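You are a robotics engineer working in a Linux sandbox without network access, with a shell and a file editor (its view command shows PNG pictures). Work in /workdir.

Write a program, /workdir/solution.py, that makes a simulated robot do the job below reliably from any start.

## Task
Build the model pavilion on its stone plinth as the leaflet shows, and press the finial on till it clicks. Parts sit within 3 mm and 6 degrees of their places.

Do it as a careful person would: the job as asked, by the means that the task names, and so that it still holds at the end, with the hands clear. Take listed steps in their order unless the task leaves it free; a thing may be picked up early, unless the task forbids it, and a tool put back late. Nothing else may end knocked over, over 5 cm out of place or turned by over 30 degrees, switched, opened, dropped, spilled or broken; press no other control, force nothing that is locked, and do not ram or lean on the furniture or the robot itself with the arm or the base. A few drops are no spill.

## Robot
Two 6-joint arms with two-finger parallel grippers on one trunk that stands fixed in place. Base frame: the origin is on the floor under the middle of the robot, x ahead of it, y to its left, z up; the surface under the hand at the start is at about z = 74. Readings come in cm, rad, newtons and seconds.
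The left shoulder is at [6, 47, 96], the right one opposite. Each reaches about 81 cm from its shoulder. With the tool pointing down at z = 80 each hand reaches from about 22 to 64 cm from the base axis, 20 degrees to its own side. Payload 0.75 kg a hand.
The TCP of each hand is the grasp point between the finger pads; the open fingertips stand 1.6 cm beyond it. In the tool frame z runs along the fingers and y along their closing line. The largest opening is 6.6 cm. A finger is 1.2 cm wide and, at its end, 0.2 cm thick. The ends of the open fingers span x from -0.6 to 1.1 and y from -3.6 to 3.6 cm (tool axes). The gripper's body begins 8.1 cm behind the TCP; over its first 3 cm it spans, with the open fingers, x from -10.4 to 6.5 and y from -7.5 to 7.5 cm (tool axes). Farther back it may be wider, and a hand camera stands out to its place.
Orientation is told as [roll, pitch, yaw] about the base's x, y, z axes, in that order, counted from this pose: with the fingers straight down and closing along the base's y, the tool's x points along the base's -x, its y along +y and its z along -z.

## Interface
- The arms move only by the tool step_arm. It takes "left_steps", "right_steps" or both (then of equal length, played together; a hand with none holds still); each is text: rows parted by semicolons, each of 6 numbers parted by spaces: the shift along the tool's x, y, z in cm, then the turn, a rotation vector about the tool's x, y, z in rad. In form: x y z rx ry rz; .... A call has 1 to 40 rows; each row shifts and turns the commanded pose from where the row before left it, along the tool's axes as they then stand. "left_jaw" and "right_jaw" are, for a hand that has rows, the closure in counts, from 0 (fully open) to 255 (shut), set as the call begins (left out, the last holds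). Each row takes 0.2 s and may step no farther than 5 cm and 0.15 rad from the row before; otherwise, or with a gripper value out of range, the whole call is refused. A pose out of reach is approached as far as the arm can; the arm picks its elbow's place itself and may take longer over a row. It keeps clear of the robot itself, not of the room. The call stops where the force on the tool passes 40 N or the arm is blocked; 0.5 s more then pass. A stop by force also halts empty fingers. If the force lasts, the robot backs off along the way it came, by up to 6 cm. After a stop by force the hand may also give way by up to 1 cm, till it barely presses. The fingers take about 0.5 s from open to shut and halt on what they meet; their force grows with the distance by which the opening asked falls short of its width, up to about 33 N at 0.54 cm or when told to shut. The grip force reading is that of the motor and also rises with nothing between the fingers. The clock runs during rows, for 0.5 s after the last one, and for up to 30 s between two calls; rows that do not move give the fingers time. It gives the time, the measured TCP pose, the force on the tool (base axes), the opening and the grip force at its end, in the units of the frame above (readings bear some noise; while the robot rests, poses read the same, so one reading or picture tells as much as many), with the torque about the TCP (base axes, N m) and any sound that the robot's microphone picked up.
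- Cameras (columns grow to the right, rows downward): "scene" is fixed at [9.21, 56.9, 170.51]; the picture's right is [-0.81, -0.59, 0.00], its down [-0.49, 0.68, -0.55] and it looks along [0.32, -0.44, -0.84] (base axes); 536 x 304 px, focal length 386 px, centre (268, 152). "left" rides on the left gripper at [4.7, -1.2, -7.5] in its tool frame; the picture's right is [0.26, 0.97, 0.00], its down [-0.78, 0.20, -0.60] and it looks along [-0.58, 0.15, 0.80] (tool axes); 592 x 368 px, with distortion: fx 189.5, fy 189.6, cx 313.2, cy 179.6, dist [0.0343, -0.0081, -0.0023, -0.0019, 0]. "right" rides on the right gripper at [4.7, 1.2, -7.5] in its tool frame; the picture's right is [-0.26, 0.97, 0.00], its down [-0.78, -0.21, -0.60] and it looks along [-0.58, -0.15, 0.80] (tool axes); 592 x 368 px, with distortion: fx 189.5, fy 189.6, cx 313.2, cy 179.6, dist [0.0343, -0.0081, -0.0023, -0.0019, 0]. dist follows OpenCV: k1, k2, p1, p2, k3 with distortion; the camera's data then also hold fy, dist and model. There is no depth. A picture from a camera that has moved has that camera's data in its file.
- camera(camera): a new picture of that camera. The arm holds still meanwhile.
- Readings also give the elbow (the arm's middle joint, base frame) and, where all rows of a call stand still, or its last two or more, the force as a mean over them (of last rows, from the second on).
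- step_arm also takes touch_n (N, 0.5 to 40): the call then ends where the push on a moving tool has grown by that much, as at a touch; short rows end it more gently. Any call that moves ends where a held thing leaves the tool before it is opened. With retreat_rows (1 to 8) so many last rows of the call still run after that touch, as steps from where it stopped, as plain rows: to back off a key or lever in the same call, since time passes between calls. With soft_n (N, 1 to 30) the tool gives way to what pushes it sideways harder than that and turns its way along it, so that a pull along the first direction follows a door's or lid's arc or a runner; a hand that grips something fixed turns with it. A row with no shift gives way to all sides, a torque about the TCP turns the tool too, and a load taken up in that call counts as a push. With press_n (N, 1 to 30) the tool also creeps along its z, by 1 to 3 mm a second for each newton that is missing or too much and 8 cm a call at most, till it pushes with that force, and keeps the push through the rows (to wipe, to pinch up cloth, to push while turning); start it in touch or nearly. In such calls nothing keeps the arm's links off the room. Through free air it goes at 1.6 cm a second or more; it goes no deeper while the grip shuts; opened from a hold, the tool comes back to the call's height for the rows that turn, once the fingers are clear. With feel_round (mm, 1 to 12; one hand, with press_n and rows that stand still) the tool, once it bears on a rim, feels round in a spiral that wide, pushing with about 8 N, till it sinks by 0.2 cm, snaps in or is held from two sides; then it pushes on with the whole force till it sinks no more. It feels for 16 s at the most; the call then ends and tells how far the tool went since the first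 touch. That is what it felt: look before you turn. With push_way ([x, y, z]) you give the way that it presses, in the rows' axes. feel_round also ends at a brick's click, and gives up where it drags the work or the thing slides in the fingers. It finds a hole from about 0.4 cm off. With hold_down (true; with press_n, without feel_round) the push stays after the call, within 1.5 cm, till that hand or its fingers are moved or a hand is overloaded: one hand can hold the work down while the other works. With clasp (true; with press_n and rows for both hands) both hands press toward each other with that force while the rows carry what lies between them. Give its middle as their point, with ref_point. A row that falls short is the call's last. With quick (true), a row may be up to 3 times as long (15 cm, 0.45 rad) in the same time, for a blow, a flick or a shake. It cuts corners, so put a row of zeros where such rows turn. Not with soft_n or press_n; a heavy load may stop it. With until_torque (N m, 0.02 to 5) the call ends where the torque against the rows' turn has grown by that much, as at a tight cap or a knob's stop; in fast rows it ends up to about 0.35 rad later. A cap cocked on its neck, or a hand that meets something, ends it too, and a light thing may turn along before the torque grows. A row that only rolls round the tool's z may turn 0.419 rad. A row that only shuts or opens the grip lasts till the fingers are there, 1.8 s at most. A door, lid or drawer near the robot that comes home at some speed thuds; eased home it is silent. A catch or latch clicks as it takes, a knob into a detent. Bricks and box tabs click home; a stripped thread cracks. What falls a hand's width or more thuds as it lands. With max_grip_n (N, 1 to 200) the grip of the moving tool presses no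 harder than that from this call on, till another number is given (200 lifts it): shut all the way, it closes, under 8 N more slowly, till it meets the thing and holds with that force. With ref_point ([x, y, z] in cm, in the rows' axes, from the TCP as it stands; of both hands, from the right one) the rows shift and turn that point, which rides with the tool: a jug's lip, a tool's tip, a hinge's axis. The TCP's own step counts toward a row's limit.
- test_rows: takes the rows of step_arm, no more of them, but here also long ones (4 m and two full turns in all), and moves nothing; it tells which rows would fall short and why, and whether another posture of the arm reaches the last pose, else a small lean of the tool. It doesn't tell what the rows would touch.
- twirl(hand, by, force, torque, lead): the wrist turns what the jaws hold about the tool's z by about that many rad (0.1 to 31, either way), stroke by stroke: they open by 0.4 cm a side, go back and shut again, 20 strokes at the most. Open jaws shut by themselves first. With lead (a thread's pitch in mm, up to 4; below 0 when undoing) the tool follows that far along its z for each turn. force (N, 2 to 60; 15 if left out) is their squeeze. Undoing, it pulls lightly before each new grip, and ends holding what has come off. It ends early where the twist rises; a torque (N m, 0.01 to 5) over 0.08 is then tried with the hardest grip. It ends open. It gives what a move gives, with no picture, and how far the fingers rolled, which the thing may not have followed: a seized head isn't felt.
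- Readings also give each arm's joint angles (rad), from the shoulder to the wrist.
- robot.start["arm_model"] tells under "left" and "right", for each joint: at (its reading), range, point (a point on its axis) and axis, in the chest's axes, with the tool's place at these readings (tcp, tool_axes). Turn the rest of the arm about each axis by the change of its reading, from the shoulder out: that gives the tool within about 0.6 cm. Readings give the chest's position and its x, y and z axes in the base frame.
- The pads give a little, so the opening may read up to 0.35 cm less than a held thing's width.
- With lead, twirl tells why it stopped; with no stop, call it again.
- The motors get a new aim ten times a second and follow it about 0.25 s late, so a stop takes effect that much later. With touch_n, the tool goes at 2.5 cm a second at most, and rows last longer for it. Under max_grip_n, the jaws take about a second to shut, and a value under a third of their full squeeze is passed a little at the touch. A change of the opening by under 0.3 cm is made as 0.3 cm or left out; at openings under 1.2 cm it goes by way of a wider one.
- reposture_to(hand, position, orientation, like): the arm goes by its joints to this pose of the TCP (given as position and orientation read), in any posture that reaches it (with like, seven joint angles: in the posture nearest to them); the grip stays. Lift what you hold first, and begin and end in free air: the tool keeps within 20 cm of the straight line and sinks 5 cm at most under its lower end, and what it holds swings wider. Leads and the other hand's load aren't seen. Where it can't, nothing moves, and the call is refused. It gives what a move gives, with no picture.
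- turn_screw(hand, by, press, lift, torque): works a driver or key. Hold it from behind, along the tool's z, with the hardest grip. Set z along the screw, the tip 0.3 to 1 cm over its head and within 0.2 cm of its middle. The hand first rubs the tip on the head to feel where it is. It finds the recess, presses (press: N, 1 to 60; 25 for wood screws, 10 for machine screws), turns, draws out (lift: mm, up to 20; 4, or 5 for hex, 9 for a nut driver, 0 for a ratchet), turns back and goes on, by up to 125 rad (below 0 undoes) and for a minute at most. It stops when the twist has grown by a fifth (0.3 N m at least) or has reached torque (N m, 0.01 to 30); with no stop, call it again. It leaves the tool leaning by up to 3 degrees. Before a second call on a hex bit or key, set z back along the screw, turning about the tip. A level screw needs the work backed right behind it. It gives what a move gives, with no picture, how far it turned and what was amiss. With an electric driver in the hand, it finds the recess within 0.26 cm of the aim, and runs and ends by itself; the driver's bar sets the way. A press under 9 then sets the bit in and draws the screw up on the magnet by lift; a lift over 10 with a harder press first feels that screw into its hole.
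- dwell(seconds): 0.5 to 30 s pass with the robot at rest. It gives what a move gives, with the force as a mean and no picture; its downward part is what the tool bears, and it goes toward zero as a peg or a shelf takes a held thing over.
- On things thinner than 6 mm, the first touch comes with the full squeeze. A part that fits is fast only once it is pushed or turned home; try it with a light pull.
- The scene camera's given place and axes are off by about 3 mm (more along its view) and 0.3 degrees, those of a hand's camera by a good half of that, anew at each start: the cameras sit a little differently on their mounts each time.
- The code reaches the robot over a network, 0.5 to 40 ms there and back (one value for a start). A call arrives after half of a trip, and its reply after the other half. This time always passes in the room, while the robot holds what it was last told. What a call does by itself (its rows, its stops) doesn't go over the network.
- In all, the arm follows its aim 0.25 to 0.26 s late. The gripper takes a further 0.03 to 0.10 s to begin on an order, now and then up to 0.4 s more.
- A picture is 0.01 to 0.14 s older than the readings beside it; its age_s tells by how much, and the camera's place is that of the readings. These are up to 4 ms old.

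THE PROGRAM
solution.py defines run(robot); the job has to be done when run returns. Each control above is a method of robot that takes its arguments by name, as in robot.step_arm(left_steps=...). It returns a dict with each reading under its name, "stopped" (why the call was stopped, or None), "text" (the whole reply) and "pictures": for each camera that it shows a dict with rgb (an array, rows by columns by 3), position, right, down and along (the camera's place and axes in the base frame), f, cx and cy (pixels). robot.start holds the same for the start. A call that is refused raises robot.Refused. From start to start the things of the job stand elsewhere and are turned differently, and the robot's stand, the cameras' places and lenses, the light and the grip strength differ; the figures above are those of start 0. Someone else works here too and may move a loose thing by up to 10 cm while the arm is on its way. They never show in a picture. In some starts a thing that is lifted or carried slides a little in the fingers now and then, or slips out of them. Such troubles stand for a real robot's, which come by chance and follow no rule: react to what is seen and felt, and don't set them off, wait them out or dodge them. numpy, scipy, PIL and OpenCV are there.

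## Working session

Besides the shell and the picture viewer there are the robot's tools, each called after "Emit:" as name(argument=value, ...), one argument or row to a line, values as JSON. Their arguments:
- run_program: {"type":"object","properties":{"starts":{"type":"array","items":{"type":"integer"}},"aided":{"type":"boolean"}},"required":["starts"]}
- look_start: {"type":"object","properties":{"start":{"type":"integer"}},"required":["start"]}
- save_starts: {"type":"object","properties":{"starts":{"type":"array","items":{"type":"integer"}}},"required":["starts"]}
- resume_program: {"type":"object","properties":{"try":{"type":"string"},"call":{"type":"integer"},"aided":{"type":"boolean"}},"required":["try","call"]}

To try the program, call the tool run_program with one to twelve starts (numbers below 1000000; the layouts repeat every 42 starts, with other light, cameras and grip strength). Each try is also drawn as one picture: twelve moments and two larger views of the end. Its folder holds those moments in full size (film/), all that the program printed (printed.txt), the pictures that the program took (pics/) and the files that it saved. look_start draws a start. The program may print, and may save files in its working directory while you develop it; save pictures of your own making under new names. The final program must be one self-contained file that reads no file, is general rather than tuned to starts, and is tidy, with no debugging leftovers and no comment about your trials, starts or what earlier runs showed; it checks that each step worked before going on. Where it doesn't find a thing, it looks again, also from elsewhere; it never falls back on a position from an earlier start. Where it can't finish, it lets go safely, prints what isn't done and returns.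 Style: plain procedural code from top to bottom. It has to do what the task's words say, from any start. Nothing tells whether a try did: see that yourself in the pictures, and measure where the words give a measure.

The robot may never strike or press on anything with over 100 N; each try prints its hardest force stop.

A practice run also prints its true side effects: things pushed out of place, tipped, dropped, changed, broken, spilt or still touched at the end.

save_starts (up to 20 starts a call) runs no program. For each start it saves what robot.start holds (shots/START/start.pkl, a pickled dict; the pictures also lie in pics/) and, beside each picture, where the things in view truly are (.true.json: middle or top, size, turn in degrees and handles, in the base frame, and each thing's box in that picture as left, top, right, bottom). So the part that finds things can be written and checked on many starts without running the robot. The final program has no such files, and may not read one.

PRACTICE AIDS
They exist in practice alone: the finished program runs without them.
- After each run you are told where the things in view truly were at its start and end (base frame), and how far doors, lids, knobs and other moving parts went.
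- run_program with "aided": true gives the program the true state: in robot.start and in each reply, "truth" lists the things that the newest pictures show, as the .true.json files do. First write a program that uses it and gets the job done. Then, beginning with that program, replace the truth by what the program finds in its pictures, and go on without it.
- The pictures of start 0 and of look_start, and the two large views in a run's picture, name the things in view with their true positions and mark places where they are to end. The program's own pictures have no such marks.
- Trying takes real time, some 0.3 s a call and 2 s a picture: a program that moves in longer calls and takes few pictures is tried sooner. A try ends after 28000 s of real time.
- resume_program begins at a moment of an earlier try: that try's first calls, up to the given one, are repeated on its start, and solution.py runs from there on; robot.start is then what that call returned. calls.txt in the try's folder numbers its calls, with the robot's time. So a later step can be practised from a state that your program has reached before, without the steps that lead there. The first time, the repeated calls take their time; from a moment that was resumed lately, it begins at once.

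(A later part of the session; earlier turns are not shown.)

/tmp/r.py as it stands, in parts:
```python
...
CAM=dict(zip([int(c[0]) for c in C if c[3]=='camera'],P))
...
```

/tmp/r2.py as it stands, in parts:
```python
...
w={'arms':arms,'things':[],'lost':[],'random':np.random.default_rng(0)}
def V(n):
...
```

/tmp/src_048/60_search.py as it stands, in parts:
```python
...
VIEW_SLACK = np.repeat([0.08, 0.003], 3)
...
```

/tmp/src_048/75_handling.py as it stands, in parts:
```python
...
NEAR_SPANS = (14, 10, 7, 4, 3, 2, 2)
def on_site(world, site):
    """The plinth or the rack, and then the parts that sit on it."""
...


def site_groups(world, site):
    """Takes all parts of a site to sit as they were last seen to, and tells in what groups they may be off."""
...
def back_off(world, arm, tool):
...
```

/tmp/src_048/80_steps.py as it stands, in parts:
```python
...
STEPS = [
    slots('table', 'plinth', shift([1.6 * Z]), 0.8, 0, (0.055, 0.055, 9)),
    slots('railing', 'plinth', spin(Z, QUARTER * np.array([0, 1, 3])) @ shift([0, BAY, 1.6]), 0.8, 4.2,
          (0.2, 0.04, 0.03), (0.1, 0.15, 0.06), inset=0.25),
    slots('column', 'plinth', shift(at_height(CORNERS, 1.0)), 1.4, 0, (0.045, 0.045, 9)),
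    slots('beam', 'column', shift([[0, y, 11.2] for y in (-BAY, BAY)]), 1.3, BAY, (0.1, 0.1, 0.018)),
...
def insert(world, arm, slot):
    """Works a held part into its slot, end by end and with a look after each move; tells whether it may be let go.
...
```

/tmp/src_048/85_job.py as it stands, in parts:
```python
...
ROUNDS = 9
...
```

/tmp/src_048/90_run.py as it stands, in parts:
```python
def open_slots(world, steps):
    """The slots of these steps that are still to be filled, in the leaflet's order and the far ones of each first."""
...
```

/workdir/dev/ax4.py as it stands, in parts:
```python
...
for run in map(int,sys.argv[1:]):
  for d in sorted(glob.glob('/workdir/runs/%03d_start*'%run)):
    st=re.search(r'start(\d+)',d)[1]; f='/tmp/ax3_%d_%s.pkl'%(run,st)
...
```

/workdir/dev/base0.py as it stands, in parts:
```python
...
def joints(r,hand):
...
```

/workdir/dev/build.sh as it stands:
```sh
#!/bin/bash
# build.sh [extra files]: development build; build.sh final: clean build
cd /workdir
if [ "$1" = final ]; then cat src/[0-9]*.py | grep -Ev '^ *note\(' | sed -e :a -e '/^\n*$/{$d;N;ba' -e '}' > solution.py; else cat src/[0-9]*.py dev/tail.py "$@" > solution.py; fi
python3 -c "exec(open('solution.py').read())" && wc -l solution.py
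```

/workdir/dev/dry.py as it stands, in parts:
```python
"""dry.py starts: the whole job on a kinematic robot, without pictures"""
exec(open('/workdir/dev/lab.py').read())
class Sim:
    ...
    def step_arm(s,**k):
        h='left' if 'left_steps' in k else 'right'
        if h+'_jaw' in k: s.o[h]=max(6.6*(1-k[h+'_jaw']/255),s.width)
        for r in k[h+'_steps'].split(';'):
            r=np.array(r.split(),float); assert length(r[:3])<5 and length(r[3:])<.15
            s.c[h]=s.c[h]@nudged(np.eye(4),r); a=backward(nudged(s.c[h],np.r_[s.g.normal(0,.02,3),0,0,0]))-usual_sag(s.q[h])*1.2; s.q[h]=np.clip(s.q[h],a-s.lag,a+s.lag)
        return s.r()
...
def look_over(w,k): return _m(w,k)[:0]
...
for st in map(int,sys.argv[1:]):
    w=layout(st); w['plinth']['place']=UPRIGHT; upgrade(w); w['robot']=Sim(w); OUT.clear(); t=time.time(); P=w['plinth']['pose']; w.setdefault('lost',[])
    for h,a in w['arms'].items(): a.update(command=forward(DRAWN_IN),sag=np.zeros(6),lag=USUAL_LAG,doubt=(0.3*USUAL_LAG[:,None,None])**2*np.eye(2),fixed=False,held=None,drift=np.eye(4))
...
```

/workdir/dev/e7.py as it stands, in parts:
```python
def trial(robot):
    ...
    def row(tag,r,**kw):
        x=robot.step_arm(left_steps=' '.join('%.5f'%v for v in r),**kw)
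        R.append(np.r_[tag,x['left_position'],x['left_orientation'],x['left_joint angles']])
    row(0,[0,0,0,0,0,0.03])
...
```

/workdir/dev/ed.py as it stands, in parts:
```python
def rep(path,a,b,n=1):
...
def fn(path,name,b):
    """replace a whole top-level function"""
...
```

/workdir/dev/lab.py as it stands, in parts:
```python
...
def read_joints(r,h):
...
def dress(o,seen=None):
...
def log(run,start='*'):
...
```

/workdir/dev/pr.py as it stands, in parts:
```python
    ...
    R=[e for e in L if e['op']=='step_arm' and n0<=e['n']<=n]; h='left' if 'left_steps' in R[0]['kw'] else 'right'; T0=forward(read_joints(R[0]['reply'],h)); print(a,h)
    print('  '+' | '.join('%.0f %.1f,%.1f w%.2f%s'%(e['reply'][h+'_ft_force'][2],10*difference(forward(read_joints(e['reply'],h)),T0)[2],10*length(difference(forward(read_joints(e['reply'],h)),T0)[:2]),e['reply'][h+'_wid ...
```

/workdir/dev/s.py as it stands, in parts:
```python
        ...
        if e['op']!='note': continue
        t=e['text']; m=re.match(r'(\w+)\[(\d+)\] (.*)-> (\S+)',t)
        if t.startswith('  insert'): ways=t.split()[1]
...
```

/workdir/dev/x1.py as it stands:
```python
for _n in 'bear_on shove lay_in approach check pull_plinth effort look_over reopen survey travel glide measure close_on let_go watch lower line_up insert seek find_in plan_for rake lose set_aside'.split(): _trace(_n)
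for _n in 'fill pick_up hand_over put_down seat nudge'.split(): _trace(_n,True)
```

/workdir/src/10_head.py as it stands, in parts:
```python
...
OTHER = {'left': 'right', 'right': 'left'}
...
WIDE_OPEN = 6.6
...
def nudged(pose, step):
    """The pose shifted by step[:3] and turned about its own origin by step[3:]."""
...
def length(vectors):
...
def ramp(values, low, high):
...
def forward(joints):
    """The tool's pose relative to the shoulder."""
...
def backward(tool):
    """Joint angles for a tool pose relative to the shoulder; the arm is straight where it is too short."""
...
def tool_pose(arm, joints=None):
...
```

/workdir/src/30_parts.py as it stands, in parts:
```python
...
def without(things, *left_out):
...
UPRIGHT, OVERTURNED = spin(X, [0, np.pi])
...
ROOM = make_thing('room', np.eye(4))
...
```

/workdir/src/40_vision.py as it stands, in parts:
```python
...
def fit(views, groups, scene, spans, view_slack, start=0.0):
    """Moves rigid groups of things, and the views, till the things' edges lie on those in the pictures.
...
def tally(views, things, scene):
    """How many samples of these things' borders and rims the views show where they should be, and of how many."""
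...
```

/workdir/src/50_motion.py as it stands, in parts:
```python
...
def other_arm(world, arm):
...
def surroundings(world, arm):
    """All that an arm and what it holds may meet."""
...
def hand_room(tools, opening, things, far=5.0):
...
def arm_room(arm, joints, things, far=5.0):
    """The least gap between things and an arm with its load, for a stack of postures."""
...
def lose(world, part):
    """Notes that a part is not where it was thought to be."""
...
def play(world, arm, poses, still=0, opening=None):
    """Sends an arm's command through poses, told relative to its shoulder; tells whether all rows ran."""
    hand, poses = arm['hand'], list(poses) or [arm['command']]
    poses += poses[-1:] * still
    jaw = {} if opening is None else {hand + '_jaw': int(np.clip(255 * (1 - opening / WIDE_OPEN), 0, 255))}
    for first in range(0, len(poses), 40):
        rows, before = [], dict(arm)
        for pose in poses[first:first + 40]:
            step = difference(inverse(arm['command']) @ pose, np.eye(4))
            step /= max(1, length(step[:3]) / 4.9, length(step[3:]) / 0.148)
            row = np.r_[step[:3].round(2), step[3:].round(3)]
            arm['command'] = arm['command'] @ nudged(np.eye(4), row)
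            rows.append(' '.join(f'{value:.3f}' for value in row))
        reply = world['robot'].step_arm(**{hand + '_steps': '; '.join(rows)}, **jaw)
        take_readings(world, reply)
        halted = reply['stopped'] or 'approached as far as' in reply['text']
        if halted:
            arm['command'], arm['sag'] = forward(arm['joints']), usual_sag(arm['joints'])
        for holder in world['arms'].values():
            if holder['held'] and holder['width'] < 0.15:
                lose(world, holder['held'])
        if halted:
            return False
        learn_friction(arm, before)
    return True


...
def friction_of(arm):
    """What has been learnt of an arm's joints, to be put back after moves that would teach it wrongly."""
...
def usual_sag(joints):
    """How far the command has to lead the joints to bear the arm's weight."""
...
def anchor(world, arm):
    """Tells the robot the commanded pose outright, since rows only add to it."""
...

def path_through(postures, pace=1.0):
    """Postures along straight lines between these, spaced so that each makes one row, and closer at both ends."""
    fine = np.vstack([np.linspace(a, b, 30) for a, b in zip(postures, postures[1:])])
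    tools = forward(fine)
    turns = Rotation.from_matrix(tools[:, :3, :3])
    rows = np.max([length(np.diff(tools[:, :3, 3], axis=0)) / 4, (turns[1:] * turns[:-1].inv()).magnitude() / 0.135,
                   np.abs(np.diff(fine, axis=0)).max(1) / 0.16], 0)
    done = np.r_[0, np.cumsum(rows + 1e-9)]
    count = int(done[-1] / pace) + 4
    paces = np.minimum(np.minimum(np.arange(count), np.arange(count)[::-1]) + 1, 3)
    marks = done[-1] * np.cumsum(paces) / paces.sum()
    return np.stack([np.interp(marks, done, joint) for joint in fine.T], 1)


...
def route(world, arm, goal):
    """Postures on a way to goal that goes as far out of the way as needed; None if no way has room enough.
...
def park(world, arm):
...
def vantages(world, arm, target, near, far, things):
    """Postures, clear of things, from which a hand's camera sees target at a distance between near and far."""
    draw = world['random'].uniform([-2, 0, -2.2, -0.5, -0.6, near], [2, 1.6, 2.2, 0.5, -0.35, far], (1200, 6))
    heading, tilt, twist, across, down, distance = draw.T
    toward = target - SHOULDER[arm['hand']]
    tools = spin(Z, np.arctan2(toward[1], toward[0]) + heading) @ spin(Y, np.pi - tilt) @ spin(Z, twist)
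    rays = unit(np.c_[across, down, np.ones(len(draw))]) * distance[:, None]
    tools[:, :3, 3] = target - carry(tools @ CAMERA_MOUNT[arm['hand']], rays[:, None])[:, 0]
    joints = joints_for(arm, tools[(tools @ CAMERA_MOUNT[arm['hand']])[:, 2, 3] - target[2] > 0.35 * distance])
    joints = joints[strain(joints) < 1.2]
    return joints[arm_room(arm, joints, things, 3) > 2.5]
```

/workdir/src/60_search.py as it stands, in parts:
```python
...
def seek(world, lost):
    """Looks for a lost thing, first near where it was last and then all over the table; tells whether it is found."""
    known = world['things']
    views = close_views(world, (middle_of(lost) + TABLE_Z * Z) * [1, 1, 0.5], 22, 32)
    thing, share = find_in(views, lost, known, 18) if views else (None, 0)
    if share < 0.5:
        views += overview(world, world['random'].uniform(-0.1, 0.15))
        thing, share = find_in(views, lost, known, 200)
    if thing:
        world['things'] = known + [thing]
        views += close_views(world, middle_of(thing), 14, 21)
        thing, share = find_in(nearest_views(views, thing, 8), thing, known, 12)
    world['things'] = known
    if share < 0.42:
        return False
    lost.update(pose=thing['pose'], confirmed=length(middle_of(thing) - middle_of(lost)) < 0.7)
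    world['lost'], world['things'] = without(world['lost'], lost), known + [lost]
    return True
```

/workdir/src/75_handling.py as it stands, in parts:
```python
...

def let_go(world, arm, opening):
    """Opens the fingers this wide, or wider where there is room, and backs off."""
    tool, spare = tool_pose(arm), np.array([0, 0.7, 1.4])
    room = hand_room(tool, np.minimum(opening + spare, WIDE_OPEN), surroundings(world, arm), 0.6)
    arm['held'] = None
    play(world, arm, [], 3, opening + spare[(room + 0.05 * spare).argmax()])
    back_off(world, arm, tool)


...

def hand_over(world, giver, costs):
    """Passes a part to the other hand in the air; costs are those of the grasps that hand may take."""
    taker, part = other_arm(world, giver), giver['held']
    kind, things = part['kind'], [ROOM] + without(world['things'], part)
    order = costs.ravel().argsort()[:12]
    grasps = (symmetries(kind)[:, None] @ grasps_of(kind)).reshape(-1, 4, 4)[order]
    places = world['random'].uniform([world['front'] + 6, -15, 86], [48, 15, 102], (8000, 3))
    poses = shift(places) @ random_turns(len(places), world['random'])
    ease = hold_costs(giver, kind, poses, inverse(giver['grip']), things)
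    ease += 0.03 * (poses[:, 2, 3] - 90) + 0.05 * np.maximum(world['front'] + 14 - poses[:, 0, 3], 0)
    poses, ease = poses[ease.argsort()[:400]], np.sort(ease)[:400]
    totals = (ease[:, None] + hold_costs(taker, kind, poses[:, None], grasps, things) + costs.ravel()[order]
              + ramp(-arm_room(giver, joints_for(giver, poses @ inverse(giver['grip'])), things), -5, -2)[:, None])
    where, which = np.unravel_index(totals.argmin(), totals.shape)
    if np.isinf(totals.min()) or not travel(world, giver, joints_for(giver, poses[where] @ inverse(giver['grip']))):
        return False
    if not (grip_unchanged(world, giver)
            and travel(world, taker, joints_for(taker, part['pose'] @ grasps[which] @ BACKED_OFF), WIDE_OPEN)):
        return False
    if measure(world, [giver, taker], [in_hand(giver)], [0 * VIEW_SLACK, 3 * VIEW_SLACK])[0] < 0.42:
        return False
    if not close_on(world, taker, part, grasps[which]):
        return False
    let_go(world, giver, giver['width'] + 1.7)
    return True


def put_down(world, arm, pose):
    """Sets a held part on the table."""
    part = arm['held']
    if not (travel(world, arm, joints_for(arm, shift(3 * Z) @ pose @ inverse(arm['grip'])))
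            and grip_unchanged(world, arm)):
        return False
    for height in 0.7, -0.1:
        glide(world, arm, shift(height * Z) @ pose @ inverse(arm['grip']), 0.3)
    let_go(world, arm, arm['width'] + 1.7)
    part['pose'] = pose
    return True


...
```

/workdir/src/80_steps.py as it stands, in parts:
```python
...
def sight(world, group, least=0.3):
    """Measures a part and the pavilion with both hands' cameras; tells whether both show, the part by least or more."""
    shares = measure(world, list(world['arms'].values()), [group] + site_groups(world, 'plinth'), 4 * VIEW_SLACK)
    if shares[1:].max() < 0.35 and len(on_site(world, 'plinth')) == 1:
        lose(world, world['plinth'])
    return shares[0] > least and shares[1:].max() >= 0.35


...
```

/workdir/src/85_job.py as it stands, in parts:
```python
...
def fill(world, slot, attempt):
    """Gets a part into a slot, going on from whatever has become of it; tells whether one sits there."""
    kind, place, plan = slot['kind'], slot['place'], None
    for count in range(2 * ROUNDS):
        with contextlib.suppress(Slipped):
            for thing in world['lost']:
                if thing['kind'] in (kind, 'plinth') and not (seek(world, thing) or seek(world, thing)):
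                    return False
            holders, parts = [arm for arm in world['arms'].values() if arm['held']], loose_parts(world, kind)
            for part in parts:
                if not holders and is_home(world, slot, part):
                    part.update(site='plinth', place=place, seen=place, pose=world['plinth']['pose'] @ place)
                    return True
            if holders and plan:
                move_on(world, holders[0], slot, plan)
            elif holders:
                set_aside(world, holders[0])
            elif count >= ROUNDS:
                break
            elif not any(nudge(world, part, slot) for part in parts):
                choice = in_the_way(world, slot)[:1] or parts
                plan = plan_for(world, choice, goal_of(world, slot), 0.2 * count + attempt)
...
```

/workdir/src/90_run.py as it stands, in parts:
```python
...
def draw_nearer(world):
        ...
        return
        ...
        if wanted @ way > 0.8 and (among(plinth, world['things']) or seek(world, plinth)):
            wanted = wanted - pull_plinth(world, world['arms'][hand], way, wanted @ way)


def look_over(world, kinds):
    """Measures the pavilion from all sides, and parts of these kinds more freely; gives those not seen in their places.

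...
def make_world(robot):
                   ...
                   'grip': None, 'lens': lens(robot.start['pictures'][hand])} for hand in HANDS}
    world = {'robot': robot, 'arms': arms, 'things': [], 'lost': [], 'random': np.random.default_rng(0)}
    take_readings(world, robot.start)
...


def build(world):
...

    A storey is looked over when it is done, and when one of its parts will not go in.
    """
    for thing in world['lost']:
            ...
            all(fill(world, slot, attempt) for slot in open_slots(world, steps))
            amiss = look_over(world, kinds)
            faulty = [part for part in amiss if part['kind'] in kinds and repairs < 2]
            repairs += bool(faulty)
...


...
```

View /workdir/pics/a.png

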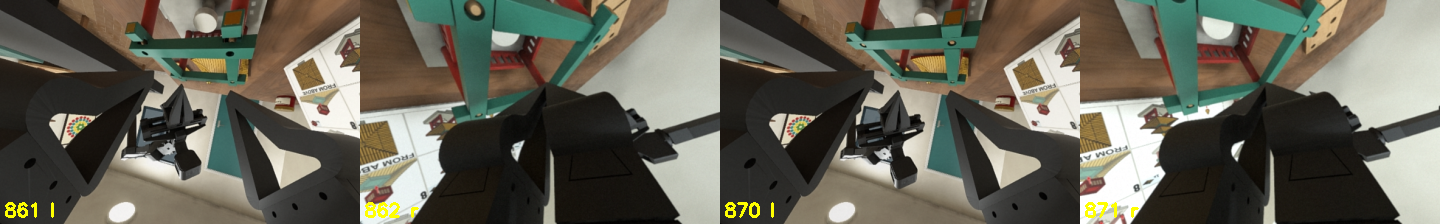

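```bash
cd /workdir/dev; cat > audit.py <<'E'
"""audit.py RUN...: fast rows that pass close to things, with the true opening"""
exec(open('/workdir/dev/lab.py').read())
def audit(run,st):
    L=log(run,st); w=None; prev=None; out=[]; total=0
    names={}
    for e in L:
        if e['op']=='note' and (m:=re.match(r'(\w+)\[(\d+)\]',e['text'])) and m[1] in('pick_up','hand_over','put_down','approach','watch','nudge','look_over','seek','survey','rake','pull_plinth'):
            for n in range(int(m[2])+1,e['n']+1): names.setdefault(n,m[1])
    for e in L:
        if 'world' in e: w=dress(e['world'])
        if e['op']=='snap': w=dress(e['state'][0])
        if e['op']=='step_arm' and w and prev and 'reply' in e:
            h='left' if 'left_steps' in e['kw'] else 'right'; rows=np.array([r.split() for r in e['kw'][h+'_steps'].split(';')],float)
            if (length(rows[:,:3])>1.3).any() and len(rows)>4 and w['things'] and w['things'][0]['kind']!='unseen':
                c=prev['cmd'][h]; P=[c]
                for r in rows: P+= [c@nudged(np.eye(4),r/2)]; c=c@nudged(np.eye(4),r); P.append(c)
                J=backward(np.array(P)); J0,J1=read_joints(prev['reply'],h),read_joints(e['reply'],h)
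                k=np.arange(len(J))[:,None]; sag=np.array([usual_sag(j) for j in J]); J=J-sag
                J=J+(J0-J[0])*np.maximum(1-k/4,0)+(J1-J[-1])*np.clip(1-(k[::-1]-4)/4,0,1)
                arm=dict(w['arms'][h],width=e['reply'][h+'_width'],drift=np.eye(4)); 
                if arm['held'] and e['reply'][h+'_grasp_force']<5: arm['held']=None
                things=without(w['things'],arm['held'])+[ROOM]
                room=arm_room(arm,J,things,3); total+=1
                speed=np.r_[0,np.repeat(np.maximum(length(rows[:,:3]),10*length(rows[:,3:])),2)]
                fast=speed>2
                if (fast.any() and room[fast].min()<1.2) or room[-1]<0.4: out.append('%d %s%s w%.1f>%.1f start %.1f fast %.1f end %.1f'%(e['n'],names.get(e['n'],'-'),'+'+arm['held']['kind'] if arm['held'] else '',prev['reply'][h+'_width'],arm['width'],room[0],room[fast].min(initial=9),room[-1]))
        if 'cmd' in e and 'left_position' in e.get('reply',{}): prev=e
    return total,out
for run in sys.argv[1:]:
    for d in sorted(glob.glob('/workdir/runs/%03d_start*'%int(run))):
        st=d.split('start')[-1]; t,o=audit(run,st); print(run,st,t,len(o),' | '.join(o),flush=True)
E
time python3 audit.py 47 | cut -c1-700
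```

```text
47 169 162 7 207 -+railing w0.5>0.5 start -0.6 fast -0.8 end -0.8 | 211 -+railing w0.5>0.5 start -0.8 fast -0.9 end -0.9 | 278 -+railing w0.5>0.5 start -0.5 fast -0.1 end -0.8 | 282 -+railing w0.5>0.5 start -0.8 fast -0.7 end -0.9 | 342 -+railing w0.5>0.5 start -0.4 fast -0.7 end -0.7 | 813 pick_up w6.6>6.6 start 3.0 fast 1.1 end 1.2 | 818 pick_up w3.2>3.2 start 1.1 fast 9.0 end 0.3
47 170 158 7 215 -+railing w0.5>0.5 start -0.4 fast -0.7 end -0.7 | 219 -+railing w0.5>0.5 start -0.7 fast -0.4 end -0.8 | 272 -+railing w0.5>0.5 start -0.5 fast -0.3 end -0.8 | 276 -+railing w0.5>0.5 start -0.8 fast -0.9 end -0.9 | 334 -+railing w0.5>0.5 start -0.6 fast 9.0 end -0.8 | 903 watch w4.6>6.6 start 3.0 fast 1.3 end 0.3 | 1154 approach+small roof w2.2>2.2 start 3.0 fast 9.0 end 0.4
47 177 154 5 210 -+railing w0.5>0.5 start -0.4 fast -0.3 end -0.6 | 214 -+railing w0.5>0.5 start -0.8 fast -0.7 end -0.8 | 303 -+railing w0.5>0.5 start -0.4 fast -0.7 end -1.2 | 348 -+railing w0.5>0.5 start -0.3 fast -0.2 end -0.5 | 352 -+railing w0.5>0.5 start -0.8 fast 9.0 end -0.8
47 178 187 8 126 hand_over w2.2>2.2 start 2.3 fast 0.8 end 0.7 | 157 -+railing w0.5>0.5 start -0.5 fast -0.6 end -0.8 | 223 -+railing w0.5>0.5 start -0.5 fast -0.8 end -0.8 | 227 -+railing w0.5>0.5 start -0.9 fast -0.8 end -0.8 | 288 -+railing w0.5>0.5 start -0.5 fast 9.0 end -0.9 | 292 -+railing w0.5>0.5 start -0.9 fast -1.0 end -0.9 | 700 watch w6.5>6.5 start 3.0 fast -0.5 end -0.7 | 965 seek w6.6>6.6 start 2.4 fast 3.0 end 0.0
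47 181 178 11 312 -+railing w0.5>0.5 start -0.3 fast 9.0 end -0.2 | 328 -+railing w0.5>0.5 start -0.5 fast 9.0 end -0.5 | 332 -+railing w0.5>0.5 start -0.4 fast 9.0 end -0.4 | 393 -+railing w0.5>0.5 start -0.4 fast 9.0 end -0.6 | 397 -+railing w0.5>0.5 start -0.8 fast -0.6 end -0.6 | 443 -+railing w0.5>0.5 start -0.7 fast -0.9 end -0.8 | 447 -+railing w0.5>0.5 start -0.9 fast -1.0 end -0.9 | 503 -+railing w0.5>0.5 start -0.5 fast -0.1 end -0.7 | 507 -+railing w0.5>0.5 start -0.8 fast -0.8 end -0.8 | 550 -+railing w0.5>0.5 start -0.4 fast -0.7 end -0.5 | 554 -+railing w0.5>0.5 start -0.4 fast -0.6 end -0.6
47 184 142 8 226 -+railing w0.5>0.5 start -0.5 fast -0.2 end -0.7 | 230 -+railing w0.5>0.5 start -0.8 fast -1.0 end -0.9 | 274 -+railing w0.5>0.5 start -0.5 fast -0.8 end -0.8 | 278 -+railing w0.5>0.5 start -0.8 fast -0.5 end -0.9 | 290 pick_up w3.6>6.6 start 3.0 fast 0.7 end 0.7 | 323 -+railing w0.5>0.5 start -0.6 fast 9.0 end -0.8 | 327 -+railing w0.5>0.5 start -0.8 fast 9.0 end -0.9 | 1067 watch w6.6>6.6 start 3.0 fast 1.1 end 0.5
47 186 166 9 228 -+railing w0.5>0.5 start -0.5 fast -0.8 end -0.8 | 232 -+railing w0.5>0.5 start -0.8 fast -0.5 end -0.9 | 287 -+railing w0.5>0.5 start -0.4 fast 9.0 end -0.8 | 291 -+railing w0.5>0.5 start -0.8 fast 9.0 end -0.9 | 347 -+railing w0.5>0.5 start -0.4 fast -0.4 end -0.6 | 656 watch w6.6>6.6 start 3.0 fast 0.0 end 0.1 | 911 nudge w0.0>0.0 start 0.2 fast 9.0 end -0.9 | 960 watch w6.6>6.6 start 3.0 fast 1.2 end 0.3 | 1084 -+small roof w2.2>0.0 start 3.0 fast -0.3 end 3.0
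47 187 165 9 198 -+railing w0.5>0.5 start -0.6 fast -0.7 end -0.7 | 202 -+railing w0.5>0.5 start -0.8 fast -0.3 end -0.7 | 246 -+railing w0.5>0.5 start -0.5 fast -0.8 end -0.8 | 250 -+railing w0.5>0.5 start -0.7 fast -0.9 end -0.9 | 294 -+railing w0.5>0.5 start -0.5 fast -0.7 end -0.7 | 298 -+railing w0.5>0.5 start -0.8 fast 9.0 end -0.9 | 852 nudge w0.0>0.0 start 0.7 fast 9.0 end -0.5 | 1045 watch w6.6>6.6 start 3.0 fast 0.6 end 1.0 | 1102 put_down+finial w2.2>2.2 start 0.8 fast 0.6 end 0.5
47 188 208 9 167 hand_over w6.6>6.6 start 3.0 fast 1.2 end 0.2 | 314 -+railing w0.5>0.5 start -0.6 fast -0.7 end -0.7 | 318 -+railing w0.5>0.5 start -0.8 fast -0.8 end -0.8 | 346 watch w6.5>6.5 start 3.0 fast 0.6 end -0.3 | 365 -+railing w0.5>0.5 start -0.4 fast -0.7 end -0.7 | 369 -+railing w0.5>0.5 start -0.8 fast -0.7 end -0.9 | 430 -+railing w0.5>0.5 start -0.6 fast 9.0 end -0.7 | 434 -+railing w0.5>0.5 start -0.8 fast 9.0 end -0.8 | 787 watch w4.6>6.6 start 3.0 fast 0.4 end 2.7
47 189 144 6 214 -+railing w0.5>0.5 start -0.5 fast 9.0 end -1.2 | 257 -+railing w0.5>0.5 start -0.4 fast 9.0 end -0.5 | 261 -+railing w0.5>0.5 start -0.7 fast 9.0 end -0.6 | 326 -+railing w0.5>0.5 start -0.5 fast -1.0 end -0.8 | 330 -+railing w0.5>0.5 start -0.8 fast -1.2 end -1.1 | 658 approach+beam w1.3>1.3 start 0.4 fast 1.0 end 3.0
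47 194 186 12 229 -+railing w0.5>0.5 start -0.5 fast -0.7 end -0.7 | 233 -+railing w0.5>0.5 start -0.8 fast -0.7 end -0.9 | 293 -+railing w0.5>0.5 start -0.5 fast -0.7 end -0.8 | 297 -+railing w0.5>0.5 start -0.6 fast -0.7 end -1.1 | 309 pick_up w6.6>6.6 start 2.6 fast 0.9 end 0.9 | 346 -+railing w0.5>0.5 start -0.4 fast -0.8 end -0.8 | 350 -+railing w0.5>0.5 start -0.8 fast -0.5 end -0.9 | 692 rake w0.0>0.0 start 2.1 fast 1.2 end 1.6 | 695 rake w0.0>0.0 start -0.1 fast 9.0 end -0.9 | 733 -+beam w1.5>0.0 start 3.0 fast -3.8 end 3.0 | 1142 pick_up w6.6>6.6 start 0.9 fast 0.4 end 0.6 | 1359 -+finial w1.3>1.3 start 0.9 fast 9.0 end 0.3
47 205 137 5 154 pick_up w5.4>5.4 start 1.0 fast 0.4 end 0.8 | 247 -+railing w0.5>0.5 start -0.4 fast 9.0 end -0.8 | 305 -+railing w0.5>0.5 start -0.4 fast -0.2 end -0.5 | 309 -+railing w0.5>0.5 start -0.7 fast -0.7 end -0.7 | 366 -+railing w0.5>0.5 start -0.4 fast -0.7 end -0.8
real	0m12.991s
user	0m11.458s
sys	0m1.446s
```

```bash
cd /workdir/dev; python3 - <<'E'
s=open('audit.py').read()
s=s.replace("                things=without(","""                o=w['arms'][OTHER[h]]
                if o['held']: o['held']['pose']=tool_pose(o,read_joints(e['reply'],OTHER[h]))@o['grip']
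                if e['n'] not in trav: prev=e; continue
                things=without(""")
s=s.replace("    names={}\n","    names={}; trav=set()\n    for e in L:\n        if e['op']=='note' and (m:=re.match(r'travel\\[(\\d+)\\]',e['text'])): trav|=set(range(int(m[1])+1,e['n']+1))\n")
s=s.replace("end %.1f'%(","end %.1f %s'%(").replace("room[-1]))","room[-1],min(things,key=lambda t:arm_room(arm,J,[t],3).min())['kind']))")
open('audit.py','w').write(s)
E
python3 audit.py 45 46 47 | cut -c1-500
```

```text
45 140 129 0 
45 141 120 1 113 pick_up w6.6>6.6 start 1.4 fast 1.0 end 2.9 room
45 143 168 0 
45 148 132 0 
45 149 108 0 
45 150 147 1 939 pick_up w6.6>6.6 start 3.0 fast 0.5 end -0.4 large roof
45 151 163 1 625 seek w0.0>6.6 start 3.0 fast 9.0 end -0.1 beam
45 153 144 0 
45 154 121 0 
45 155 145 1 779 hand_over w0.0>6.6 start 3.0 fast 1.0 end 3.0 beam
45 156 128 2 266 approach+column w1.4>1.4 start 1.6 fast 1.1 end 2.0 rack | 694 hand_over w0.0>6.6 start 3.0 fast 0.6 end -0.6 room
45 158 126 1 819 look_over w0.0>6.6 start 3.0 fast 2.7 end 0.4 beam
46 135 134 0 
46 136 227 1 80 approach+table w3.6>3.6 start 2.4 fast 0.8 end 3.0 room
46 139 174 1 1277 pick_up w6.6>6.6 start 3.0 fast 1.4 end 0.2 room
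46 144 137 0 
46 149 140 1 994 approach+lantern w4.1>4.1 start 0.3 fast 1.2 end 3.0 large roof
46 159 135 0 
46 160 129 0 
46 161 150 0 
46 162 170 4 786 watch w0.0>6.6 start 3.0 fast 3.0 end -0.1 beam | 872 hand_over+beam w1.5>1.5 start -1.9 fast -0.9 end 3.0 column | 875 hand_over w6.6>6.6 start 3.0 fast 1.4 end 0.1 beam | 879 hand_over w6.6>6.6 start 0.3 fast 0.6 end 3.0 beam
46 163 131 0 
46 164 194 0 
46 165 142 1 298 watch w3.6>6.6 start 3.0 fast 0.9 end 0.5 railing
47 169 151 1 813 pick_up w6.6>6.6 start 3.0 fast 1.1 end 1.2 beam
47 170 138 0 
47 177 144 0 
47 178 164 1 965 seek w6.6>6.6 start 2.4 fast 3.0 end 0.0 beam
47 181 158 0 
47 184 128 1 290 pick_up w3.6>6.6 start 3.0 fast 0.7 end 0.7 column
47 186 143 0 
47 187 146 1 1102 put_down+finial w2.2>2.2 start 0.8 fast 0.6 end 0.5 large roof
47 188 189 1 167 hand_over w6.6>6.6 start 3.0 fast 1.2 end 0.2 column
47 189 129 1 658 approach+beam w1.3>1.3 start 0.4 fast 1.0 end 3.0 beam
47 194 166 1 309 pick_up w6.6>6.6 start 2.6 fast 0.9 end 0.9 column
47 205 120 0 
```

```bash
cd /workdir/dev; ls /tmp/notes | head -3; cat /tmp/notes/* | grep -a "measure\[" | head -3; python3 - <<'E'
import glob,re,numpy as np
R=[]
for f in sorted(glob.glob('/tmp/notes/*')):
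    for l in open(f,errors='ignore'):
        m=re.search(r'measure\[(\d+)\] -> \[([^\]]*)\]',l)
        if m and len(v:=m[2].split())==3: R.append((f.split('/')[-1],int(m[1]),*map(float,v)))
A=np.array([r[2:] for r in R]); lo=A[:,1:].min(1); print(len(A),np.percentile(lo,[0,.1,.5,1,2,5,20,50]))
for r in R:
    if min(r[3:])<0.45: print(r)
E
sed -n '/^def tally/,/^def [b-z]/p' ../src/40_vision.py | head -40
```

```text
041_start100.txt
041_start102.txt
041_start103.txt
69 measure[68] -> [0.97 1. ] 0.1s
98 measure[97] -> [0.98 1. ] 0.1s
103 measure[102] -> [0.74 1. ] 0.1s
4924 [0.24    0.30846 0.38    0.4323  0.49    0.55    0.67    0.77   ]
('041_start100.txt', 1259, 0.32, 0.44, 0.66)
('041_start102.txt', 1218, 0.8, 0.56, 0.33)
('041_start102.txt', 1237, 0.72, 0.41, 0.49)
('041_start102.txt', 1251, 0.78, 0.45, 0.38)
('041_start102.txt', 1269, 0.73, 0.75, 0.43)
('041_start105.txt', 307, 0.89, 0.35, 0.91)
('042_start126.txt', 964, 0.66, 0.38, 1.0)
('042_start126.txt', 983, 0.54, 0.43, 1.0)
('042_start129.txt', 1164, 0.75, 0.74, 0.43)
('042_start130.txt', 850, 0.65, 0.55, 0.24)
('042_start130.txt', 874, 0.74, 0.53, 0.31)
('042_start130.txt', 1000, 0.76, 0.56, 0.43)
('042_start130.txt', 1017, 0.79, 0.57, 0.32)
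('042_start132.txt', 974, 0.6, 0.64, 0.36)
('042_start137.txt', 1064, 0.72, 0.43, 1.0)
('042_start138.txt', 968, 0.67, 0.44, 1.0)
('042_start138.txt', 985, 0.65, 0.37, 1.0)
('042_start138.txt', 993, 0.61, 0.37, 1.0)
('042_start138.txt', 1018, 0.58, 0.29, 1.0)
('042_start138.txt', 1026, 0.56, 0.31, 1.0)
('042_start138.txt', 1039, 0.54, 0.38, 0.86)
('042_start138.txt', 1047, 0.69, 0.4, 1.0)
('042_start138.txt', 1050, 0.65, 0.33, 1.0)
('042_start138.txt', 1065, 0.62, 0.31, 1.0)
('042_start138.txt', 1068, 0.59, 0.36, 1.0)
('042_start138.txt', 1093, 0.53, 0.43, 1.0)
('042_start138.txt', 1099, 0.65, 0.32, 1.0)
('042_start138.txt', 1121, 0.54, 0.39, 1.0)
('042_start138.txt', 1124, 0.36, 0.38, 1.0)
('042_start138.txt', 1147, 0.58, 0.36, 1.0)
('042_start138.txt', 1155, 0.59, 0.34, 1.0)
('042_start138.txt', 1159, 0.61, 0.38, 1.0)
('042_start138.txt', 1182, 0.56, 0.4, 1.0)
('045_start141.txt', 1096, 0.74, 0.88, 0.43)
('045_start143.txt', 1194, 0.72, 0.76, 0.4)
('045_start153.txt', 1000, 0.75, 0.63, 0.43)
('045_start155.txt', 890, 0.8, 0.4, 1.0)
('045_start155.txt', 956, 0.67, 0.25, 0.73)
('045_start155.txt', 973, 0.8, 0.26, 0.7)
('045_start155.txt', 978, 0.78, 0.44, 0.5)
('045_start155.txt', 1039, 0.53, 0.43, 1.0)
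('045_start155.txt', 1044, 0.48, 0.44, 0.88)
('046_start135.txt', 1125, 0.7, 0.44, 1.0)
('046_start135.txt', 1130, 0.7, 0.43, 0.8)
('046_start135.txt', 1190, 0.8, 0.44, 0.51)
('046_start159.txt', 1119, 0.68, 0.44, 0.57)
('046_start161.txt', 222, 0.71, 0.44, 0.84)
('046_start163.txt', 490, 0.78, 0.25, 0.84)
('046_start163.txt', 508, 0.67, 0.38, 0.77)
('046_start165.txt', 1217, 0.69, 0.85, 0.43)
('047_start177.txt', 1169, 0.78, 0.38, 1.0)
('047_start181.txt', 1106, 0.68, 0.43, 1.0)
('047_start181.txt', 1120, 0.63, 0.38, 1.0)
('047_start181.txt', 1125, 0.66, 0.42, 1.0)
('047_start181.txt', 1321, 0.64, 0.69, 0.43)
('047_start188.txt', 1355, 0.74, 0.41, 1.0)
('047_start188.txt', 1360, 0.75, 0.43, 1.0)
('047_start205.txt', 906, 0.67, 0.43, 1.0)
('047_start205.txt', 911, 0.81, 0.44, 1.0)
def tally(views, things, scene):
    """How many samples of these things' borders and rims the views show where they should be, and of how many."""
    good = count = 0
    for view, thing in itertools.product(views, things):
        edges = outline(view, thing, scene)
        offsets, sound = match_edges(view, edges, 3)
        tan = edges['colour'] == COLOURS.index('tan')
        telling = (edges['border'] + edges['rim'] + 0.3 * edges['faint']) / (1 + 5 * tan)
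        good += telling @ (sound & (np.abs(offsets) < 1 + edges['rough']))
        count += telling.sum()
    return good, count


def agreement(views, thing, scene, least=12):
    """The share of a thing's outline, of least samples or more, that the views show where it should be."""
    good, count = tally(views, [thing], scene)
    return good / max(count, least)
```

```bash
cd /workdir/dev; python3 - <<'E'
s=open('/tmp/r2.py').read().split("for n in 889,892,895")[0]
s+='''
w['plinth'].update(site='plinth',place=UPRIGHT)
for n in [n for n in N if 900<n<1150]:
    if 'left' not in CAM[n]: continue
    best=0
    for k in range(10):
        v=V(n); w['plinth']['pose']=base; g=site_groups(w,'plinth')
        fit([v],g,w['things'],NEAR_SPANS[3*(k%2):],4*VIEW_SLACK,np.r_[np.zeros(6*len(g)),np.random.default_rng(k).normal(0,.5*k**.5,6)])
        a,c=tally([v],pav,w['things']); best=max(best,(a+5)/(c+5))
    print(n,round(best,2),end='; ')
'''
open('/tmp/r3.py','w').write(s)
E
python3 /tmp/r3.py | tail -1
```

```text
914 0.04; 934 0.06; 939 0.09; 945 0.06; 948 0.1; 951 0.14; 970 0.08; 973 0.08; 976 0.08; 979 0.07; 982 0.38; 1004 0.13; 1008 0.15; 1012 0.12; 1031 0.08; 1043 0.08; 1047 0.14; 1050 0.09; 1067 0.09; 1070 0.17; 1073 0.14; 1091 0.18; 1100 0.06; 1105 0.07; 1119 0.07; 1124 0.13; 1130 0.08; 1133 0.13; 1136 0.11; 
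```

```bash
cd /workdir/dev; grep -a "lose\[" /tmp/notes/04[5-7]* | awk '{print $1,$3,$4}' | sed 's/.*start//; s/@.*//; s/.txt//' | tr '\n' ';' | cut -c1-1500; echo; grep -ac "lose.*plinth" /tmp/notes/* | grep -v ":0"; cat ed.py
```

```text
143:70 table;149:1094 beam;150:740 beam;151:609 beam;151:767 beam;153:543 beam;153:758 beam;155:557 beam;136:644 beam;136:691 beam;136:729 beam;136:775 beam;136:1158 lantern;136:1178 lantern;136:1222 lantern;136:1428 finial;139:1042 beam;139:1229 lantern;144:141 table;144:716 beam;149:775 beam;159:883 large roof;160:558 beam;162:915 beam;164:804 beam;165:588 beam;169:70 table;169:790 beam;170:843 beam;177:685 beam;178:742 beam;178:948 beam;181:134 table;181:978 beam;186:701 beam;188:69 table;188:227 railing;188:1018 beam;194:613 beam;194:698 beam;194:1006 beam;

def rep(path,a,b,n=1):
    path='/workdir/src/'+[f for f in __import__('os').listdir('/workdir/src') if f.startswith(str(path))][0]
    s=open(path).read(); assert s.count(a)==n,(path,s.count(a),a[:60]); open(path,'w').write(s.replace(a,b))
def fn(path,name,b):
    """replace a whole top-level function"""
    import re
    path='/workdir/src/'+[f for f in __import__('os').listdir('/workdir/src') if f.startswith(str(path))][0]
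    s=open(path).read(); m=re.search(r'^def %s\(.*?\n\n\n'%name,s,re.S|re.M); assert m,name
    open(path,'w').write(s[:m.start()]+(b.strip('\n')+'\n\n\n' if b.strip() else '')+s[m.end():])
```

```bash
cd /workdir/dev; cat > /tmp/e.py <<'E'
from ed import *
fn(50,'path_through','''
def between(postures):
    """Postures close together along straight lines between these."""
    return np.vstack([np.linspace(a, b, 30) for a, b in zip(postures, postures[1:])])


def path_through(postures, pace=1.0):
    """Postures between these, spaced so that each makes one row at this pace, and closer at both ends."""
    fine = between(postures)
    tools = forward(fine)
    turns = Rotation.from_matrix(tools[:, :3, :3])
    rows = np.max([length(np.diff(tools[:, :3, 3], axis=0)) / 4, (turns[1:] * turns[:-1].inv()).magnitude() / 0.135,
                   np.abs(np.diff(fine, axis=0)).max(1) / 0.16], 0)
    done = np.r_[0, np.cumsum(rows / pace + 1e-9)]
    count = int(done[-1]) + 4
    paces = np.minimum(np.minimum(np.arange(count), np.arange(count)[::-1]) + 1, 3)
    marks = done[-1] * np.cumsum(paces) / paces.sum()
    return np.stack([np.interp(marks, done, joint) for joint in fine.T], 1)
''')
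fn(50,'travel','''
def roomiest(world, arm, joints, openings):
    """The widest of these openings that leaves a hand room in this posture, or else the one that leaves it most."""
    room = hand_room(tool_pose(arm, joints), openings, surroundings(world, arm), 0.7)
    return openings[(room + 0.05 * openings).argmax()]


def travel(world, arm, goal, opening=None, alone=True):
    """Moves an arm by its joints to a posture; if it is to be alone, the other arm, if empty, first makes way.

    It goes slowly near things. The fingers shut before it sets out, but open only at the end, as far as there is room.
    """
    if alone and not other_arm(world, arm)['held']:
        park(world, other_arm(world, arm))
    width = arm['width']
    opening = width if opening is None else roomiest(world, arm, goal, opening * np.linspace(0.4, 1, 5))
    if opening < width - 0.25:
        play(world, arm, [], 3, opening)
    postures = route(world, arm, goal)
    if postures is None:
        return False
    pace = 0.3 + 0.7 * ramp(arm_room(arm, between(postures)[1:], surroundings(world, arm), 3), 1.2, 2.6)
    anchor(world, arm)
    arm['drift'] = np.eye(4)
    lag = np.clip((goal - path_through(postures)[-3]) / 0.01, -1, 1) * arm['lag']
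    commands = [backward(arm['command'])] + [joints + usual_sag(joints) + lag for joints in postures[1:]]
    friction = friction_of(arm)
    if not play(world, arm, forward(path_through(commands, pace)), 2):
        return False
    if opening > width + 0.25:
        play(world, arm, [], 3, opening)
    arm.update(friction, sag=usual_sag(goal) + 0.7 * (goal - arm['joints']))
    return True
''')
rep(50,'''"""Postures, clear of things, from which a hand's camera sees target at a distance between near and far."""''','''"""Postures in which an open hand is clear of things, and its camera sees target from between near and far."""''')
rep(50,"return joints[arm_room(arm, joints, things, 3) > 2.5]","return joints[arm_room(dict(arm, width=WIDE_OPEN), joints, things, 3) > 2.5]")
fn(75,'let_go','''
def let_go(world, arm, opening):
    """Opens the fingers this wide, or wider where there is room, and backs off."""
    opening = roomiest(world, arm, arm['joints'], np.minimum(opening + np.array([0, 0.7, 1.4]), WIDE_OPEN))
    tool, arm['held'] = tool_pose(arm), None
    play(world, arm, [], 3, opening)
    back_off(world, arm, tool)
''')
rep(60,'''    """Looks for a lost thing, first near where it was last and then all over the table; tells whether it is found."""
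    known = world['things']
''','''    """Looks for a lost thing, first near where it was last and then all over the table; tells whether it is found.

    Unless it was last in a hand, the arms keep clear of that place meanwhile.
    """
    known = without(world['things'], lost)
    if all(arm_room(arm, arm['joints'][None], [lost])[0] > 0.5 for arm in world['arms'].values()):
        world['things'] = known + [lost]
''')
rep(80,'''    if shares[1:].max() < 0.35 and len(on_site(world, 'plinth')) == 1:
        lose(world, world['plinth'])
    return shares[0] > least and shares[1:].max() >= 0.35
''','''    standing = shares[1:].max() >= 0.35 and shares[1:].min() >= 0.2
    world['doubts'] = 0 if standing else world['doubts'] + 1
    if not standing and len(on_site(world, 'plinth')) == 1:
        lose(world, world['plinth'])
    return standing and shares[0] > least
''')
rep(85,'''    """Gets a part into a slot, going on from whatever has become of it; tells whether one sits there."""
''','''    """Gets a part into a slot, going on from whatever has become of it; tells whether one sits there.

    It leaves off where the pavilion has twice running not been seen to stand as it should.
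    """
''')
rep(85,"if holders and plan:","if holders and plan and world['doubts'] < 2:")
rep(85,"elif count >= ROUNDS:","elif count >= ROUNDS or world['doubts'] >= 2:")
rep(90,"""    world = {'robot': robot, 'arms': arms, 'things': [], 'lost': [], 'random': np.random.default_rng(0)}""","""    world = {'robot': robot, 'arms': arms, 'things': [], 'lost': [], 'doubts': 0, 'random': np.random.default_rng(0)}""")
rep(90,"""    A storey is looked over when it is done, and when one of its parts will not go in.
""","""    A storey is looked over when it is done, and when one of its parts will not go in. Nothing more is put on
    a pavilion whose lower storeys are mostly out of place.
""")
rep(90,"""            amiss = look_over(world, kinds)
""","""            amiss, world['doubts'] = look_over(world, kinds), 0
            if sum(part['kind'] not in kinds for part in amiss) > 4:
                return amiss + open_slots(world, STEPS)
""")
E
python3 -c "import sys; sys.path.insert(0,'.'); exec(open('/tmp/e.py').read())"; sed -i "s/w.setdefault('lost',\[\])/w.setdefault('lost',[]); w['doubts']=0/" dry.py; awk 'length>120{print FILENAME": "FNR}' ../src/*.py; grep -a "look_over\[" /tmp/notes/04[3-7]* | grep -av -- "-> \[0\]" | cut -c1-120; (python3 dry.py 13 2 & python3 dry.py 9 21; wait)
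```

```text
/tmp/notes/046_start165.txt:1061 look_over[1037] [1] -> [1] 2.0s
/tmp/notes/047_start177.txt:1272 look_over[1249] [1] -> [1] 2.6s
9 [inf [33.4 15.4 75. ] [inf, inf]](0.5 3 25)vu(0.4 8 40)vu(0.5 3 25)vu(0.4 8 30)vu ta99:pavi. ra142:phavsi. ra201:pavssi. ra249:pavssi. co296:pavi. co339:pavi. co385:pavi. co429:pavi. be498:pavi. be537:pavi. be580:phavvsi.n be664:pavvsi.n la756:pavi. la816:pavi. sm879:pavi. fi941:pavi. 1007 [-2.416 -0.302] 64s
13 (0.3 3 35)vu(0.7 8 35)vu(0.7 8 35)vu ta74:pavi. ra115:phavssi. ra178:pavsi.n ra239:pavssi.n co305:pavi. co348:pavi. co390:pavi. co433:pavi. be500:pavi. be540:pavi. be581:phavvsi.n be664:pdpavvsi.n la775:pavi. la836:pavi. sm901:pavi. fi961:pavi. 1028 [-2.74   0.431] 65s
21 (1.9 8 40)vu(0.1 6 5)vu(1.7 8 35)vu ta74:pavi. ra111:pavsi.n ra171:pavssi. ra219:phavssi. co283:pavi. co326:pavi. co368:pavi. co410:pavi. be481:phavi. be539:phavi. be598:pavvsi.n be666:pavvsi.n la758:pavi. la823:pavi. sm885:pavi. fi947:pavi. 1014 [-3.965 -0.07 ] 62s
2 [inf [66.  19.5 75.4] [1.8, 0.3]][inf [66.  19.5 75.4] [1.6, 0.1]](0.4 3 25)vu(0.5 8 25)vu(0.4 3 20)vu(0.5 8 20)vu ta98:pavi. ra139:pavssi.Npavssi. ra231:pavssi.n ra298:phavssvssvssi.n co427:pavi. co470:pavi. co515:pavi. co559:pavi. be628:pavi. be670:phavi. be729:pavvsi.n be797:[inf [66.  19.5 75.4] [1.8, 0.3]]k[inf [66.  19.5 75.4] [1.8, 0.3]]k[inf [66.  19.5 75.4] [1.8, 0.3]]k[inf [66.  19.5 75.4] [1.8, 0.3]]k[inf [66.  19.5 75.4] [1.8, 0.3]]k[inf [66.  19.5 75.4] [1.8, 0.3]]k[inf [66.  19.5 75.4] [1.8, 0.3]]k[inf [66.  19.5 75.4] [1.8, 0.3]]k[inf [66.  19.5 75.4] [1.8, 0.3]]kFAIL be921:[inf [66.  19.5 75.4] [1.8, 0.3]]k[inf [66.  19.5 75.4] [1.8, 0.3]]k[inf [66.  19.5 75.4] [1.8, 0.3]]k[inf [66.  19.5 75.4] [1.8, 0.3]]k[inf [66.  19.5 75.4] [1.8, 0.3]]k[inf [66.  19.5 75.4] [1.8, 0.3]]k[inf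 [66.  19.5 75.4] [1.8, 0.3]]k[inf [66.  19.5 75.4] [1.8, 0.3]]k[inf [66.  19.5 75.4] [1.8, 0.3]]kFAIL be1044:[inf [66.  19.5 75.4] [1.8, 0.3]]k[inf [66.  19.5 75.4] [1.8, 0.3]]k[inf [66.  19.5 75.4] [1.8, 0.3]]k[inf [66.  19.5 75.4] [1.8, 0.3]]k[inf [66.  19.5 75.4] [1.8, 0.3]]k[inf [66.  19.5 75.4] [1.8, 0.3]]k[inf [66.  19.5 75.4] [1.8, 0.3]]k[inf [66.  19.5 75.4] [1.8, 0.3]]k[inf [66.  19.5 75.4] [1.8, 0.3]]kFAIL be1169:[inf [66.  19.5 75.4] [1.8, 0.3]]k[inf [66.  19.5 75.4] [1.8, 0.3]]k[inf [66.  19.5 75.4] [1.8, 0.3]]k[inf [66.  19.5 75.4] [1.8, 0.3]]k[inf [66.  19.5 75.4] [1.8, 0.3]]k[inf [66.  19.5 75.4] [1.8, 0.3]]k[inf [66.  19.5 75.4] [1.8, 0.3]]k[inf [66.  19.5 75.4] [1.8, 0.3]]k[inf [66.  19.5 75.4] [1.8, 0.3]]kFAIL be1292:[inf [66.  19.5 75.4] [1.8, 0.3]]k[inf [66.  19.5 75.4] [1.8, 0.3]]k[inf [66.  19.5 75.4] [1.8, 0.3]]k[inf [66.  19.5 75.4] [1.8, 0.3]]k[inf [66.  19.5 75.4] [1.8, 0.3]]k[inf [66.  19.5 75.4] [1.8, 0.3]]k[inf [66.  19.5 75.4] [1.8, 0.3]]k[inf [66.  19.5 75.4] [1.8, 0.3]]k[inf [66.  19.5 75.4] [1.8, 0.3]]kFAIL be1415:[inf [66.  19.5 75.4] [1.8, 0.3]]k[inf [66.  19.5 75.4] [1.8, 0.3]]k[inf [66.  19.5 75.4] [1.8, 0.3]]k[inf [66.  19.5 75.4] [1.8, 0.3]]k[inf [66.  19.5 75.4] [1.8, 0.3]]k[inf [66.  19.5 75.4] [1.8, 0.3]]k[inf [66.  19.5 75.4] [1.8, 0.3]]k[inf [66.  19.5 75.4] [1.8, 0.3]]k[inf [66.  19.5 75.4] [1.8, 0.3]]kFAIL 1541 [-2.862 -0.12 ] 138s
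```

```bash
cd /workdir/dev; ./build.sh dev/x1.py; df -h /workdir | tail -1
```

```text
2482 solution.py
/dev/vda        252G   23G   59G  28% /
```

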